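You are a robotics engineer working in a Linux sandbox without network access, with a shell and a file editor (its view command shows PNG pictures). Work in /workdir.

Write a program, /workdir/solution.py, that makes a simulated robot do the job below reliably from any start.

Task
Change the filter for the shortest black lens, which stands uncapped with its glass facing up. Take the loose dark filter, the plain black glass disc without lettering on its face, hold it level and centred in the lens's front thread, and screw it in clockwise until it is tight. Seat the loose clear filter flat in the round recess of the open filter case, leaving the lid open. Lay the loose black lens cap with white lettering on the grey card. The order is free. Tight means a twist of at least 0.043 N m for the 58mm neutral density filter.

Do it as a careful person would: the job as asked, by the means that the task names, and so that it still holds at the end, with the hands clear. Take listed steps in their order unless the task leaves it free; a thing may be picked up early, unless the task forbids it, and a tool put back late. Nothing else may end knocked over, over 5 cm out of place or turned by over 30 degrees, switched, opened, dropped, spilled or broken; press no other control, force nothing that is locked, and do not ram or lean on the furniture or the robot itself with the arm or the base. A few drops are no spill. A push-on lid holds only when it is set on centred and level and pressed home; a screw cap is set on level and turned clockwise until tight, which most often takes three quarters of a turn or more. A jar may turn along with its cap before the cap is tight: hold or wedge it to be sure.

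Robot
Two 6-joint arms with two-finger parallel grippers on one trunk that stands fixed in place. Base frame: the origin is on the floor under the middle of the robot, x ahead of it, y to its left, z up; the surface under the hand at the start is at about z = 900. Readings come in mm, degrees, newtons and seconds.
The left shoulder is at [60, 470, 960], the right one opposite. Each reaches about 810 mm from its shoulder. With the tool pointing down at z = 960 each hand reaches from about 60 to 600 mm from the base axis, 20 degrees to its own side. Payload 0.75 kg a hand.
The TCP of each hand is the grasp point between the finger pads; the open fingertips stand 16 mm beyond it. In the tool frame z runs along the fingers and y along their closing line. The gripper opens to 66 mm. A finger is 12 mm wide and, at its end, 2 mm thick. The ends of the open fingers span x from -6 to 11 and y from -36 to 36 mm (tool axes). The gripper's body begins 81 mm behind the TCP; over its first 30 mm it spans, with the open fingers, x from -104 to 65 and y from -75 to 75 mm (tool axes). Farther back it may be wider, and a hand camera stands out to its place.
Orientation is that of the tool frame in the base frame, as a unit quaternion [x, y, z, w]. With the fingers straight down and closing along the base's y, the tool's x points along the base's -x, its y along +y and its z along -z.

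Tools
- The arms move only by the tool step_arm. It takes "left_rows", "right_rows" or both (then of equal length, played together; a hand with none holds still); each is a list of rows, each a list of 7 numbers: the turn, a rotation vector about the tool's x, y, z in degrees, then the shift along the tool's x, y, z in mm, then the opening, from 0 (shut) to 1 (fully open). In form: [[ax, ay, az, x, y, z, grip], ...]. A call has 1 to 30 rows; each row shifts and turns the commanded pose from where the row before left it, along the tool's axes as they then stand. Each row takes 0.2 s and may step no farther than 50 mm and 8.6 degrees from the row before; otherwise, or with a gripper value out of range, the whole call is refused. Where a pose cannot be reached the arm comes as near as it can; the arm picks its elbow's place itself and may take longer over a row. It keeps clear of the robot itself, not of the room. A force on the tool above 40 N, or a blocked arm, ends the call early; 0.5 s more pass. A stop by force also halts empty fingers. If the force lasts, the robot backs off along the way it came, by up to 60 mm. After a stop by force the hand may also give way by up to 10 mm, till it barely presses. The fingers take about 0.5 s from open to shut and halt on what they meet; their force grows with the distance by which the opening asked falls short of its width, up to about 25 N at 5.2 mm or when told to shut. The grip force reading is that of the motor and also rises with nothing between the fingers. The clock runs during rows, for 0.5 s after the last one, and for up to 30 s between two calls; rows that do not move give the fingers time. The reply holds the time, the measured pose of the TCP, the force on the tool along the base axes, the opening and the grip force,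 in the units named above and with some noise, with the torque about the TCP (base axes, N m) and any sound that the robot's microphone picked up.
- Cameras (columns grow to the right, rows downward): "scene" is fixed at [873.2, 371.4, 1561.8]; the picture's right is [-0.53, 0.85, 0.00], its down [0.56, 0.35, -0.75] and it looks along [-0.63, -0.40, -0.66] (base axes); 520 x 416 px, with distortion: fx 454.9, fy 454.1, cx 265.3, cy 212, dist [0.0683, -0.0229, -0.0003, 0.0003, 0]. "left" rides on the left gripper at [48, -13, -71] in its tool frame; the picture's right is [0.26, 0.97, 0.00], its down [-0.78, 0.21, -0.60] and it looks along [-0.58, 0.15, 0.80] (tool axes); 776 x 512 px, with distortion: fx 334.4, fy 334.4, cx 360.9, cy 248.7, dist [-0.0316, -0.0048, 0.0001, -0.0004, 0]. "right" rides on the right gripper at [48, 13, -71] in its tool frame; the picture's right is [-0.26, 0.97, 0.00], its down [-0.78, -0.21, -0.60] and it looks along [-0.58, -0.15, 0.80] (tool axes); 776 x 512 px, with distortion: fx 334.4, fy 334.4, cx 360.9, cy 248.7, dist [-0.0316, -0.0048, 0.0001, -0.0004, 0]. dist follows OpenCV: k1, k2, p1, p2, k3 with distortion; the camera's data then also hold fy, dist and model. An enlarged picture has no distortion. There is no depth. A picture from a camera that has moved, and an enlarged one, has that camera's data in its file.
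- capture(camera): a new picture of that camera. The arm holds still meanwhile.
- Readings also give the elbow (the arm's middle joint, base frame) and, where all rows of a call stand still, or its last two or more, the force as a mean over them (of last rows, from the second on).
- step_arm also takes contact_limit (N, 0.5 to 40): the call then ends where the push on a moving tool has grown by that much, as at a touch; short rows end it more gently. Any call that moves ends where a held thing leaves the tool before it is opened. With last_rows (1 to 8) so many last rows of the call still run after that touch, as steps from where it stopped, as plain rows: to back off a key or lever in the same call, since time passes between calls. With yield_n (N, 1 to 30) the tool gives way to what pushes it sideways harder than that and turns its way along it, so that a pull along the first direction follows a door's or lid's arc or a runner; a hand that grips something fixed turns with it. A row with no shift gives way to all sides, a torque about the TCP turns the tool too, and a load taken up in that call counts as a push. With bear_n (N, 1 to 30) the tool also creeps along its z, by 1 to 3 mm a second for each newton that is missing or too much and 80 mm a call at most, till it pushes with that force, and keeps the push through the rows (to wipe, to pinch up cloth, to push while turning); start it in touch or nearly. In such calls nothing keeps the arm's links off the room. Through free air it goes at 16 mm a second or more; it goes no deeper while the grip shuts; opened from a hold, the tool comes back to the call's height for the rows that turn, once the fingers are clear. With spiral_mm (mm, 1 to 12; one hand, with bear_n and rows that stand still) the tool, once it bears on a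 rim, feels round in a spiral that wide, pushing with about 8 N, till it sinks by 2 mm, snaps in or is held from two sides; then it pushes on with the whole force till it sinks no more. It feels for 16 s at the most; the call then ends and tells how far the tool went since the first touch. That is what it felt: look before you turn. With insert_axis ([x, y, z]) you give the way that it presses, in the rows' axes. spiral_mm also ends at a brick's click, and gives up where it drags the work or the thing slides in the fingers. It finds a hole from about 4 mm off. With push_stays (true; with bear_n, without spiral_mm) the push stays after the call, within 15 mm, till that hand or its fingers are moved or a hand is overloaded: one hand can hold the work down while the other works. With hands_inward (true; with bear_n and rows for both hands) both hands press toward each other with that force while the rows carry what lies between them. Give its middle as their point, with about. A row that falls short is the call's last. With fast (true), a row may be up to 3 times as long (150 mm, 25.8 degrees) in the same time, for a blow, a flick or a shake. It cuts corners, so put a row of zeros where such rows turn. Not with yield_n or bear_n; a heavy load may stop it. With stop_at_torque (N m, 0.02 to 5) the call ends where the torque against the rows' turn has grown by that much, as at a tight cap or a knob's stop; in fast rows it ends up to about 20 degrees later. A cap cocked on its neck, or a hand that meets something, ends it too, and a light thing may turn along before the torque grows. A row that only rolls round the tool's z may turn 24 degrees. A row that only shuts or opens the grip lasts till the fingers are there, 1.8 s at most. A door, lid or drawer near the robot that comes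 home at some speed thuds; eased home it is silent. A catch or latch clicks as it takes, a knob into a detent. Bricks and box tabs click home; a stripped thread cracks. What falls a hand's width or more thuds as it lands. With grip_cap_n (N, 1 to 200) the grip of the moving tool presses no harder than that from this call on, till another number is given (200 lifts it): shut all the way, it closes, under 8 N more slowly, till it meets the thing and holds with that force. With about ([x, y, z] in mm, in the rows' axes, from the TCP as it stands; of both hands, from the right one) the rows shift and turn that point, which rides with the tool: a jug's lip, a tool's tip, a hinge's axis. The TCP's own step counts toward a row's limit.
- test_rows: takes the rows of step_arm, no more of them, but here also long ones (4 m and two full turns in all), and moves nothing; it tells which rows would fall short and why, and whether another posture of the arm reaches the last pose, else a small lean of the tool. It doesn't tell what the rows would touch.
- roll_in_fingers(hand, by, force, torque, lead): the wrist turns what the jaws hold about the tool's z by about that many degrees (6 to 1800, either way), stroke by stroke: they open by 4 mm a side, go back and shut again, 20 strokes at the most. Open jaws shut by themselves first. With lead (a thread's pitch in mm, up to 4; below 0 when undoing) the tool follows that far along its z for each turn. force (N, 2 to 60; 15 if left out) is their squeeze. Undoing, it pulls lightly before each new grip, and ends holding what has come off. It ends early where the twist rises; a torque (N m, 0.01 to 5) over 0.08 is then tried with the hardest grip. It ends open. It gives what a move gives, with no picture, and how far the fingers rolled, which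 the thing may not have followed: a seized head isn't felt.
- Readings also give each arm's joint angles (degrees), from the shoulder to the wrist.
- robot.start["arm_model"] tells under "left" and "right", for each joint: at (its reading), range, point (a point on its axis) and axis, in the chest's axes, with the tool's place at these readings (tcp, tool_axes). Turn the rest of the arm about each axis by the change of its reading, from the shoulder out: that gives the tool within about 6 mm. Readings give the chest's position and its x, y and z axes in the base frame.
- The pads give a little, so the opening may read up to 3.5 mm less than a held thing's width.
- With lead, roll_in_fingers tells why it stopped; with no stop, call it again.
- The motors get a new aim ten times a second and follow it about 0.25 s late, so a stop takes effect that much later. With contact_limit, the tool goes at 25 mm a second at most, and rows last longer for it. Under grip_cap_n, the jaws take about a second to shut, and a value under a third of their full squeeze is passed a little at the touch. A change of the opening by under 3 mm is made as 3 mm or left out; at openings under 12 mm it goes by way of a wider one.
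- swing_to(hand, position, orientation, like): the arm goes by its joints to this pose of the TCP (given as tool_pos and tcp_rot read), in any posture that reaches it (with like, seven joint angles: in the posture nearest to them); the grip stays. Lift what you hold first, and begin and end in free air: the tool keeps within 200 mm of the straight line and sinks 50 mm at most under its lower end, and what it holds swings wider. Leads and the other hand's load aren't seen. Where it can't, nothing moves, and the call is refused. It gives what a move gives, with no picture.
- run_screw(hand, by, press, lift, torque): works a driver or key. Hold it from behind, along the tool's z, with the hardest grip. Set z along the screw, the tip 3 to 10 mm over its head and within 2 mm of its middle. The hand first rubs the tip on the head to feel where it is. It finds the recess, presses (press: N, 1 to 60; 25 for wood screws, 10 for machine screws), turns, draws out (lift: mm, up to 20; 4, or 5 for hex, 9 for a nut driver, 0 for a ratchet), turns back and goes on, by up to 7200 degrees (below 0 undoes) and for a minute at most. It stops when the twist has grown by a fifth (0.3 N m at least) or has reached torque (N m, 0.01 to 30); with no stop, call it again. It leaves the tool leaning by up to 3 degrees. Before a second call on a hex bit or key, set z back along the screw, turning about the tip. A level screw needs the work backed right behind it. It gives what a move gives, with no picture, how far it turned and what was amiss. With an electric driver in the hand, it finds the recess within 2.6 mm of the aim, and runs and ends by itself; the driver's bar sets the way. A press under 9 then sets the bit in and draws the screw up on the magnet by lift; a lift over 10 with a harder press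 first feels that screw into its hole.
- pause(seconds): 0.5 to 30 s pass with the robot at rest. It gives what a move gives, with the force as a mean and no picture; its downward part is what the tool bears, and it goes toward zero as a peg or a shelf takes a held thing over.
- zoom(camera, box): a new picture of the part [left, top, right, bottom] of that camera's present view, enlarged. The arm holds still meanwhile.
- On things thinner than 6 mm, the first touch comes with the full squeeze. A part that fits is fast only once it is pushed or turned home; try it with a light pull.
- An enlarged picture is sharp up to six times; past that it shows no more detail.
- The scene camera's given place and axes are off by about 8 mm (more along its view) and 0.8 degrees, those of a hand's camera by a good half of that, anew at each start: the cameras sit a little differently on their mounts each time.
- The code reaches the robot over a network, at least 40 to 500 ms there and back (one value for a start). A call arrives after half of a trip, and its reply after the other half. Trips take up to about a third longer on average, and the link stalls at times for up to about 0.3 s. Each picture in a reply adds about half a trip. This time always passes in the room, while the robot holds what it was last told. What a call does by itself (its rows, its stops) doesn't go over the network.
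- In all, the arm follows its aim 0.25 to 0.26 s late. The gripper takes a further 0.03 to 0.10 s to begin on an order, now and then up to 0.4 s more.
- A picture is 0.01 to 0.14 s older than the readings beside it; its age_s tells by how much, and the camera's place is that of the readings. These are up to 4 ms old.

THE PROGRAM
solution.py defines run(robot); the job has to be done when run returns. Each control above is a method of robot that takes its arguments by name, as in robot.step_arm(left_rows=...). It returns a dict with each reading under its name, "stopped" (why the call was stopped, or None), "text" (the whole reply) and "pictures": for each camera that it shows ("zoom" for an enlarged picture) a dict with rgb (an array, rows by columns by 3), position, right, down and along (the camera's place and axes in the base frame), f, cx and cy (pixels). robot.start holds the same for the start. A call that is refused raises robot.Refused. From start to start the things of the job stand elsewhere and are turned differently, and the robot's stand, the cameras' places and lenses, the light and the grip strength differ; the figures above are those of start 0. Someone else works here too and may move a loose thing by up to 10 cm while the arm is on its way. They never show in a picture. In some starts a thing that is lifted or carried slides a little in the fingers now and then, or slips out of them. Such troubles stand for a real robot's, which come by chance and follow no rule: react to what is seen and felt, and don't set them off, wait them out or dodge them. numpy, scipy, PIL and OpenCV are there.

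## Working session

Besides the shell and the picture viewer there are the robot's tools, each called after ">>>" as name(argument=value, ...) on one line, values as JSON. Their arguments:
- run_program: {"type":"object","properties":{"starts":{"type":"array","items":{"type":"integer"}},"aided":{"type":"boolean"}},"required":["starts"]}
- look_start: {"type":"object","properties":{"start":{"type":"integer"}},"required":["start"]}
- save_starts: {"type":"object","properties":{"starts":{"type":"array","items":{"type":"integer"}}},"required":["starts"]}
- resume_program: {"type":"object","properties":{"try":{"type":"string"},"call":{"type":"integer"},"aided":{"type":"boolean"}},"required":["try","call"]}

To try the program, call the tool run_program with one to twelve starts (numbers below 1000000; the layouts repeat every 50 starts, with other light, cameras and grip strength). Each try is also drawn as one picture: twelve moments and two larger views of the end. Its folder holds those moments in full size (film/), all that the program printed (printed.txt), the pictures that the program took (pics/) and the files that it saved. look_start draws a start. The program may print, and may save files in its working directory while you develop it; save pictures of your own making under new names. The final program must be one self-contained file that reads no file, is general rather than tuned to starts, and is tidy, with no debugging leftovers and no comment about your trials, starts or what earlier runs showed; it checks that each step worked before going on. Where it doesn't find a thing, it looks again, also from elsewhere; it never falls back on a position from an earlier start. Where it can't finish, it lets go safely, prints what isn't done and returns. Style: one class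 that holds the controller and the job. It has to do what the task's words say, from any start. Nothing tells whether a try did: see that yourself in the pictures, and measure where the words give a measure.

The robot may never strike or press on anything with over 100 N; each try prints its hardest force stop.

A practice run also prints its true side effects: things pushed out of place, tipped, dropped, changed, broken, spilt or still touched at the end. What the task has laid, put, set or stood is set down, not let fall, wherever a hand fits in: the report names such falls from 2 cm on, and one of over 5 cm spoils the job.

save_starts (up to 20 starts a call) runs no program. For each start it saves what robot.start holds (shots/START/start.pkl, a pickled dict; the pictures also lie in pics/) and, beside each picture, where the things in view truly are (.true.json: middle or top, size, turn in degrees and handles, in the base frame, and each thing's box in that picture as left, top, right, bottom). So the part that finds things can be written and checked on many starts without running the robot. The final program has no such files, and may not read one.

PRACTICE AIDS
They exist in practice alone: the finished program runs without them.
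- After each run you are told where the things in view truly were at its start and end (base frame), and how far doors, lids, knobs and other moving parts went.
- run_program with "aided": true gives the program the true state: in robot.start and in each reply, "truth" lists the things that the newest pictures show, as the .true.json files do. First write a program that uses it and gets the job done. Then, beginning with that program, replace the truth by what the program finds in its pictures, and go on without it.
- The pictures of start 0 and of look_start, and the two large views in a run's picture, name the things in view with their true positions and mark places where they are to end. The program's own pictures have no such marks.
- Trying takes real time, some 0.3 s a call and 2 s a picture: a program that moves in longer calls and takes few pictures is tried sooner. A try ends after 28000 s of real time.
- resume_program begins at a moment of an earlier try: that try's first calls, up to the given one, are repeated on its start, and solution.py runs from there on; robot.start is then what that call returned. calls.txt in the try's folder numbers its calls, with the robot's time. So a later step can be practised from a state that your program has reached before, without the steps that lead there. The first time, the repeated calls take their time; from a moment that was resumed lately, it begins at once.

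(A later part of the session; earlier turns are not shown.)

```bash
cd /workdir && cmp solution.py dev/final_048.py && echo same && python3 -m py_compile solution.py && wc -l solution.py && grep -nE "open\(|np\.load|pickle|imwrite|truth|imread|\.save" solution.py; grep -nE "^class |^def " solution.py; ls runs | tail -14
```

```text
same
1329 solution.py
57:def unit(v):
61:def turn(vector):
66:def turned(matrix):
71:def heading(yaw):
75:def attitude(yaw, lean=0.0):
80:def on_table(xy, height=0.0):
84:def placed(spot, frame=np.eye(3), by=None):
91:def solid(profile, half=(0.0, 0.0)):
127:def picture(raw):
139:def pixels(pic, points):
146:def rays(pic, uv):
155:def sample(image, uv):
161:def hide_fingers(pic, eye, axes):
169:def edge_marks(pic, points, along, outward):
178:def find_edges(image, marks, reach):
195:def miss(shape, centre, axes, directions):
203:def outline(pic, shape, centre, axes, count=96):
218:def fit_outline(pic, shape, centre, axes, slack, tilt=4.0, rise=100.0):
249:def soften(residuals):
254:def find_glass(pic, eye, axes, name, spot, rise, fallen=True):
280:def propose(pic, eye, axes, far):
339:def face_of(pic, fit):
361:def detect(pic, eye, axes, far, doubt):
380:def find_fallen(pic, eye, axes, name, spot, others):
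390:def fit_fingers(pic, eye, axes, slack):
430:def new_arm(name, start):
446:def forward(arm, q):
460:def refine(arm, q, position, axes):
467:def tool_pose(arm, q, errors=None):
475:def camera_mount(arm, errors=None):
481:def camera_pose(arm, q, errors=None):
488:def joints_for(arm, position, axes, near=None, spare=STRETCH / 2):
507:def bearing(arm, spot):
512:def distance(arm, spot):
517:def tips(arm):
523:def leaning(arm, tip, axes, spare):
532:def gripping(name, spot, axes):
538:def on_plane(eye, axes, point):
544:def calibrate(arm, seen):
577:def straight_path(arm, first, position, axes, pace):
597:def lead(arm, q, ways=0):
604:def learn_lead(arm, ways):
613:def rows_between(start, end):
620:class FilterChange:
1328:def run(robot):
047_start9
047_start94
048_start236654
048_start251149
048_start279791
048_start316340
048_start429084
048_start457952
048_start604897
048_start789763
048_start823838
048_start846169
048_start851496
048_start925070
```

```bash
cd /workdir && grep -nE '#|"""' solution.py | cut -c1-190 | head -200; for d in runs/048_*; do echo "== $d"; cat $d/printed.txt | cut -c1-200; done
```

```text
1:"""Change a lens filter with two soft arms.
6:"""
16:JOINTS = [0, 1, 3, 4, 5, 6]                  # the readings list one joint that doesn't move
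18:ZONE = np.array([[225.0, -520.0], [720.0, 560.0]])      # the part of the table that is searched
19:MIDDLE = np.stack(np.broadcast_arrays(*np.ogrid[200:561:10, -410:411:10], TABLE), -1)      # spots near the robot
20:TIP = 15.6                                   # from the TCP to the fingertips
21:STRETCH = 3.0                                # what is left of an arm's reach, and of a joint's range
22:# Usual errors of an arm: its joints' zeros, the turn and shift of its base, those of its camera.
24:FLOOR = np.diag([0.15, 0.15, 0.15, 0.3, 0.3]) ** 2      # what no sighting is better than
25:# By how much the command has to lead each joint as it turns backward and forward, and per mm of the arm's reach.
28:PRESS = np.array([0, 1.25, 0.45, 0, 0, 0])   # the further lead with which the tool pushes straight down
29:GAMMA = 1.6                                  # from a pixel's value to its light
30:STILL = np.array([0.03, 0.04, 0.06, 0.07, 0.07, 0.3])      # a joint this near its goal is left alone
32:CRUISE = 105.0                               # the fingertips' height over the table between places
33:LOW = 26.0                                   # their height while they carry a disc, which then can't fall far
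34:HOVER = 18.0                                 # their height over a thing that is being measured
35:# A held disc's foot: along the tool's x (the dark one is to spin on its axis), and under the fingertips.
37:SQUEEZE = 22.0                               # N
38:SLID = 1.3                                   # the fingers close by this much on a disc that is about to leave them
40:LOOKOUTS = [(260, 160, 0), (270, 350, 0), (420, 150, -20), (380, 260, -110), (400, 160, 110)]      # x, y, yaw
41:# Calibration views: which of two things, yaw from the arm's bearing, lean, distance short of it, height.
45:RECESS = np.array([0.0, 0.0, 3.0])           # from the case's foot to the floor of its recess
46:PLAY = 0.72                                  # farther off the middle, a filter rests on the recess's edge
47:MOUTH = np.array([0.0, 0.0, 63.0])           # from the lens's foot to its thread
48:STROKE = 330.0                               # what the wrist can roll in one go
49:THREAD = 700.0                               # how far the dark filter runs freely; it sinks 1.5 mm on the way
50:TIGHT = 0.125                                # N m: twice the 0.043 asked for, and the wrist's own friction
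51:PUSH = 1.3                                   # holds the lens fast on the table; more would slide the filter up
52:EASY_REACH = 520.0                           # farther from its shoulder, an upright hand keeps its height badly
55:# ---------------------------------------------------------------------------------------- geometry
62:    """Rotation matrix of a rotation vector."""
67:    """Rotation vector of a rotation matrix."""
76:    """Tool axes with the fingers down, leaning about their closing line toward the heading yaw."""
85:    """Where a thing lies, how it is turned and which arm saw it; a slant too small to be told from none is left out."""
92:    """A stack of (radius, height) rings, or of rectangles if half their sides are given."""
100:# Seen from above, a wall mirrors the table and only the top rim shows; seen aslant, the whole body does.
113:# The edge of a filter's glass: its radius as it appears, its height, and whether the ring is the lighter side.
115:# The three straight edges that outline the end of the open finger on the tool's +y side.
125:# ---------------------------------------------------------------------------------------- pictures
128:    """A picture with its camera's data; wood is bright in "warm" even where it lies in shadow."""
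140:    """Pixels of points given in the camera's frame."""
147:    """Rays through pixels, in the camera's frame."""
156:    """Values at a two-dimensional array of pixels; NaN outside the image."""
162:    """Blank the open fingers in the picture of a camera that sits at eye in the tool frame."""
170:    """Pixel, direction and outward normal of edge points given in the camera's frame."""
179:    """The strongest step from dark to light within reach pixels of each mark."""
196:    """By how much rays from the camera pass outside the outline of a shape."""
204:    """Marks along the outline of a shape that stands at centre, in the camera's frame."""
219:    """Fit a shape to its outline, from a guess that is good to slack mm, tilt degrees and rise mm of height.
223:    """
250:    """Residuals whose squares add up to the Cauchy loss, so that stray ones count little."""
255:    """The foot of a filter that lies near a spot and up to rise mm higher or lower, by the edge of its glass, or None.
258:    """
281:    """Rough places (shape's name, xy, yaw) of what looks like a thing of the job from this pose."""
340:    """Which of the three discs this is, by its face; None if it is none of them or can't be told."""
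362:    """The things of the job in a picture taken from a pose that is known to doubt degrees."""
381:    """A disc near a spot that lies on or against other things, so that less of its rim shows, or None."""
391:    """Edges of the open fingertips, as pairs (edge's ends in the tool frame, rays), or None.
394:    """
428:# --------------------------------------------------------------------------------------------- arms
431:    """What is known of an arm: its model, its errors so far, and what its camera has seen."""
447:    """Position and axes of the tool by the bare model, and their derivatives by the joints."""
461:    """Joint angles near q that agree with a pose as it is read, which is finer than they are."""
468:    """Where the tool truly is at these joint readings."""
476:    """Place and axes of a hand's camera in its tool frame."""
482:    """Where a hand's camera truly is at these joint readings."""
489:    """The joint readings at which the tool truly has this pose, or None if that leaves less reach to spare."""
508:    """The heading from an arm's shoulder to a spot."""
513:    """The level distance from an arm's shoulder to a spot."""
518:    """The point between the fingertips, and the tool's axes."""
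524:    """The tool's pose with the fingertips at a point, leaning outward as far as the arm's reach needs."""
533:    """The point between the fingertips when they hold a disc that has its foot at a spot."""
539:    """The place on the table of what a camera sees at a point."""
545:    """Estimate the errors of an arm's readings and of its camera's mount from what it has seen."""
578:    """Joint angles along a smooth, straight way from the first ones to a true pose, and the way each joint turns."""
598:    """By how much the command has to lead the joints at q, against gravity and against friction on their ways."""
605:    """Trim the lead by how far the last move has left the tool from its goal."""
614:    """Rows, without the opening, that take the command from one pose to another."""
621:    """Moves the arms and does the job; a step that doesn't go as it should raises RuntimeError and is begun anew."""
625:        self.places = {}                     # where the things on the table were last seen
626:        self.origins = {}                    # where each disc was picked up
627:        self.wood = np.zeros(MIDDLE.shape[:2], bool)      # where the table's top has been seen
628:        self.lens = on_table((0, 0))         # the lens's foot, as last measured from close by
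629:        self.lens_seen_by = None             # the arm that took that look, if it found the lens
630:        self.screwed = 0.0                   # how far the dark filter has been turned since it was set on
631:        self.slid = False                    # whether the lens has been slid nearer
635:    # ------------------------------------------------------------------------------------- moving
638:        """Keep the newest readings."""
647:        """Give the joints an absolute command near where they stand; tells why they stopped, if they did."""
656:        """Put the command within the joints' friction, where nothing creeps; a greater push or a roll goes beyond."""
661:        """Run rows of six numbers with the arm's present opening; tells why they stopped, if they did."""
671:        """Go straight to a true pose; tells the way each joint last turned, or None if the move was stopped."""
689:        """Bring the fingertips within some mm of a point, or upright times that in height, correcting as needed.
693:        """
728:        """Go over a spot, high above all things and with the other arm out of the way."""
734:        """Take the held disc over a spot, as near the table as the lens allows, so that a slip does little harm."""
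743:        """Turn the hand clockwise about its own axis; tells how far it went."""
750:        """The torque that works against a clockwise roll, the wrist's own friction included."""
758:        """Whether the shut fingers stand a disc's width apart."""
771:    # ------------------------------------------------------------------------------------ looking
774:        """Note where things are, and tell which; nothing is taken to have jumped farther than someone would move it."""
783:        """A picture by a hand's camera, or of a part of its view; it is taken again if the arm was still settling."""
794:        """An enlarged picture of what lies within size mm of a point in the camera's frame."""
801:        """Find the things in view; a wanted disc that has been carried may also have fallen on one of them."""
826:        """Where a thing was last seen; if that isn't known, both hands and the scene camera search."""
840:        """Whether a disc has been picked up and not been seen on the table since."""
844:        """Look at a thing from above, if need be from two more sides; tells whether it was there."""
854:        """Where a thing is now."""
861:        """Locate a thing with the arm that proves to be nearest to it; tells that arm and the spot."""
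871:        """Fit a shape that is thought to stand at a spot; least is the share of its outline that has to show."""
884:        """Calibrate an arm on its own fingertips and on two things that it sees from several sides."""
913:    # ----------------------------------------------------------------------------------- planning
916:        """How far points are from each thing that is in the way; the case's lid may lie on either side."""
925:        """The attitude with this lean that leaves most room to hold a disc at a spot; None if there is none.
928:        """
945:        """The arms and leans with which a disc can be held at a spot, the most upright first."""
953:        """Spots, step cm apart, round which the table's top has been seen for more than a disc's width."""
958:        """The stops on a low way to a spot that keeps the hand and its disc off the lens; none if there is no such way.
961:        """
984:        """A roomy spot on the table where one of the givers can lay a disc for one of the takers, and that giver."""
1000:    # ----------------------------------------------------------------------------------- handling
1003:        """Close the fingers on a disc that has just been measured."""
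1010:        """Look at a loose disc once more, and at the lens that it may have to pass; take it by its rim and lift it."""
1034:        """Get a disc into the first hand of these (arm, lean) that can take it; if none can, lay it nearer first."""
1047:        """Measure how a disc sits in the fingers."""
1057:        """Bring the foot of the held disc to a spot."""
1061:        """Lay the held disc on the table or the card."""
1075:        """Let the hand sink where it is, till what it holds is borne by something."""
1083:        """Lay what a hand still holds on the table, go up with open fingers, and look for what has fallen."""
1103:    # ------------------------------------------------------------------------ the cap and the case
1111:        """Lay the cap on the middle of the card, till it is seen to lie wholly on it."""
1123:        """The middle of the recess's floor, and the picture that shows it."""
1128:        """How far the clear filter lies off the middle of the recess, from each of two sides that it is seen from."""
1139:        """Set the held filter into the recess, allowing for how far it is apt to land off its aim."""
1152:        """Set the clear filter into the case, and again till it is seen to lie in the middle of the recess."""
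1164:            slope = 0.1 * offset / max(np.linalg.norm(offset), 6)      # off the middle, it rides on the recess's edge
1179:    # ----------------------------------------------------------------------------------- the lens
1182:        """Go just above the lens, the wrist wound up for a stroke clockwise (way 1) or back; tells that attitude."""
1191:        """Measure where the lens stands, and its height if the dark filter hides no part of it; tells the picture."""
1200:        """From the lens's mouth to the foot of the dark filter; None if that isn't on the lens."""
1210:        """Whether the roll was stopped, or the fingertips have sunk so near the rim that they might turn the lens."""
1214:        """Turn the gripped filter by a stroke, and let go; a lens that stands far off is slid nearer by its filter."""
1235:        """Turn the gripped filter bit by bit, and let go; tells whether it has stood the twist that counts as tight.
1238:        """
1255:        """Set the held filter level and centred on the lens's thread, and give it its first stroke."""
1264:        """Undo a filter that hasn't caught the thread as it should, and keep it in the hand."""
1276:        """Screw the dark filter in, looking after each stroke, till it feels tight and is seen to have sunk."""
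1305:    # ------------------------------------------------------------------------------------ the job
1312:        """Do the steps of the job, each with several attempts, and print what is left undone."""
== runs/048_start236654
Trying to seat the clear filter in the case: a thing isn't where it was expected
== runs/048_start251149
== runs/048_start279791
== runs/048_start316340
Trying to lay the cap on the card: a thing isn't where it was expected
== runs/048_start429084
== runs/048_start457952
Trying to seat the clear filter in the case: the clear has slipped out
Trying to seat the clear filter in the case: the clear is no longer where it was
== runs/048_start604897
== runs/048_start789763
== runs/048_start823838
Trying to screw in the dark filter: the dark has slipped out
== runs/048_start846169
Trying to lay the cap on the card: the cap has slipped out
== runs/048_start851496
== runs/048_start925070
Trying to seat the clear filter in the case: a thing isn't where it was expected
Trying to seat the clear filter in the case: a thing isn't where it was expected
```

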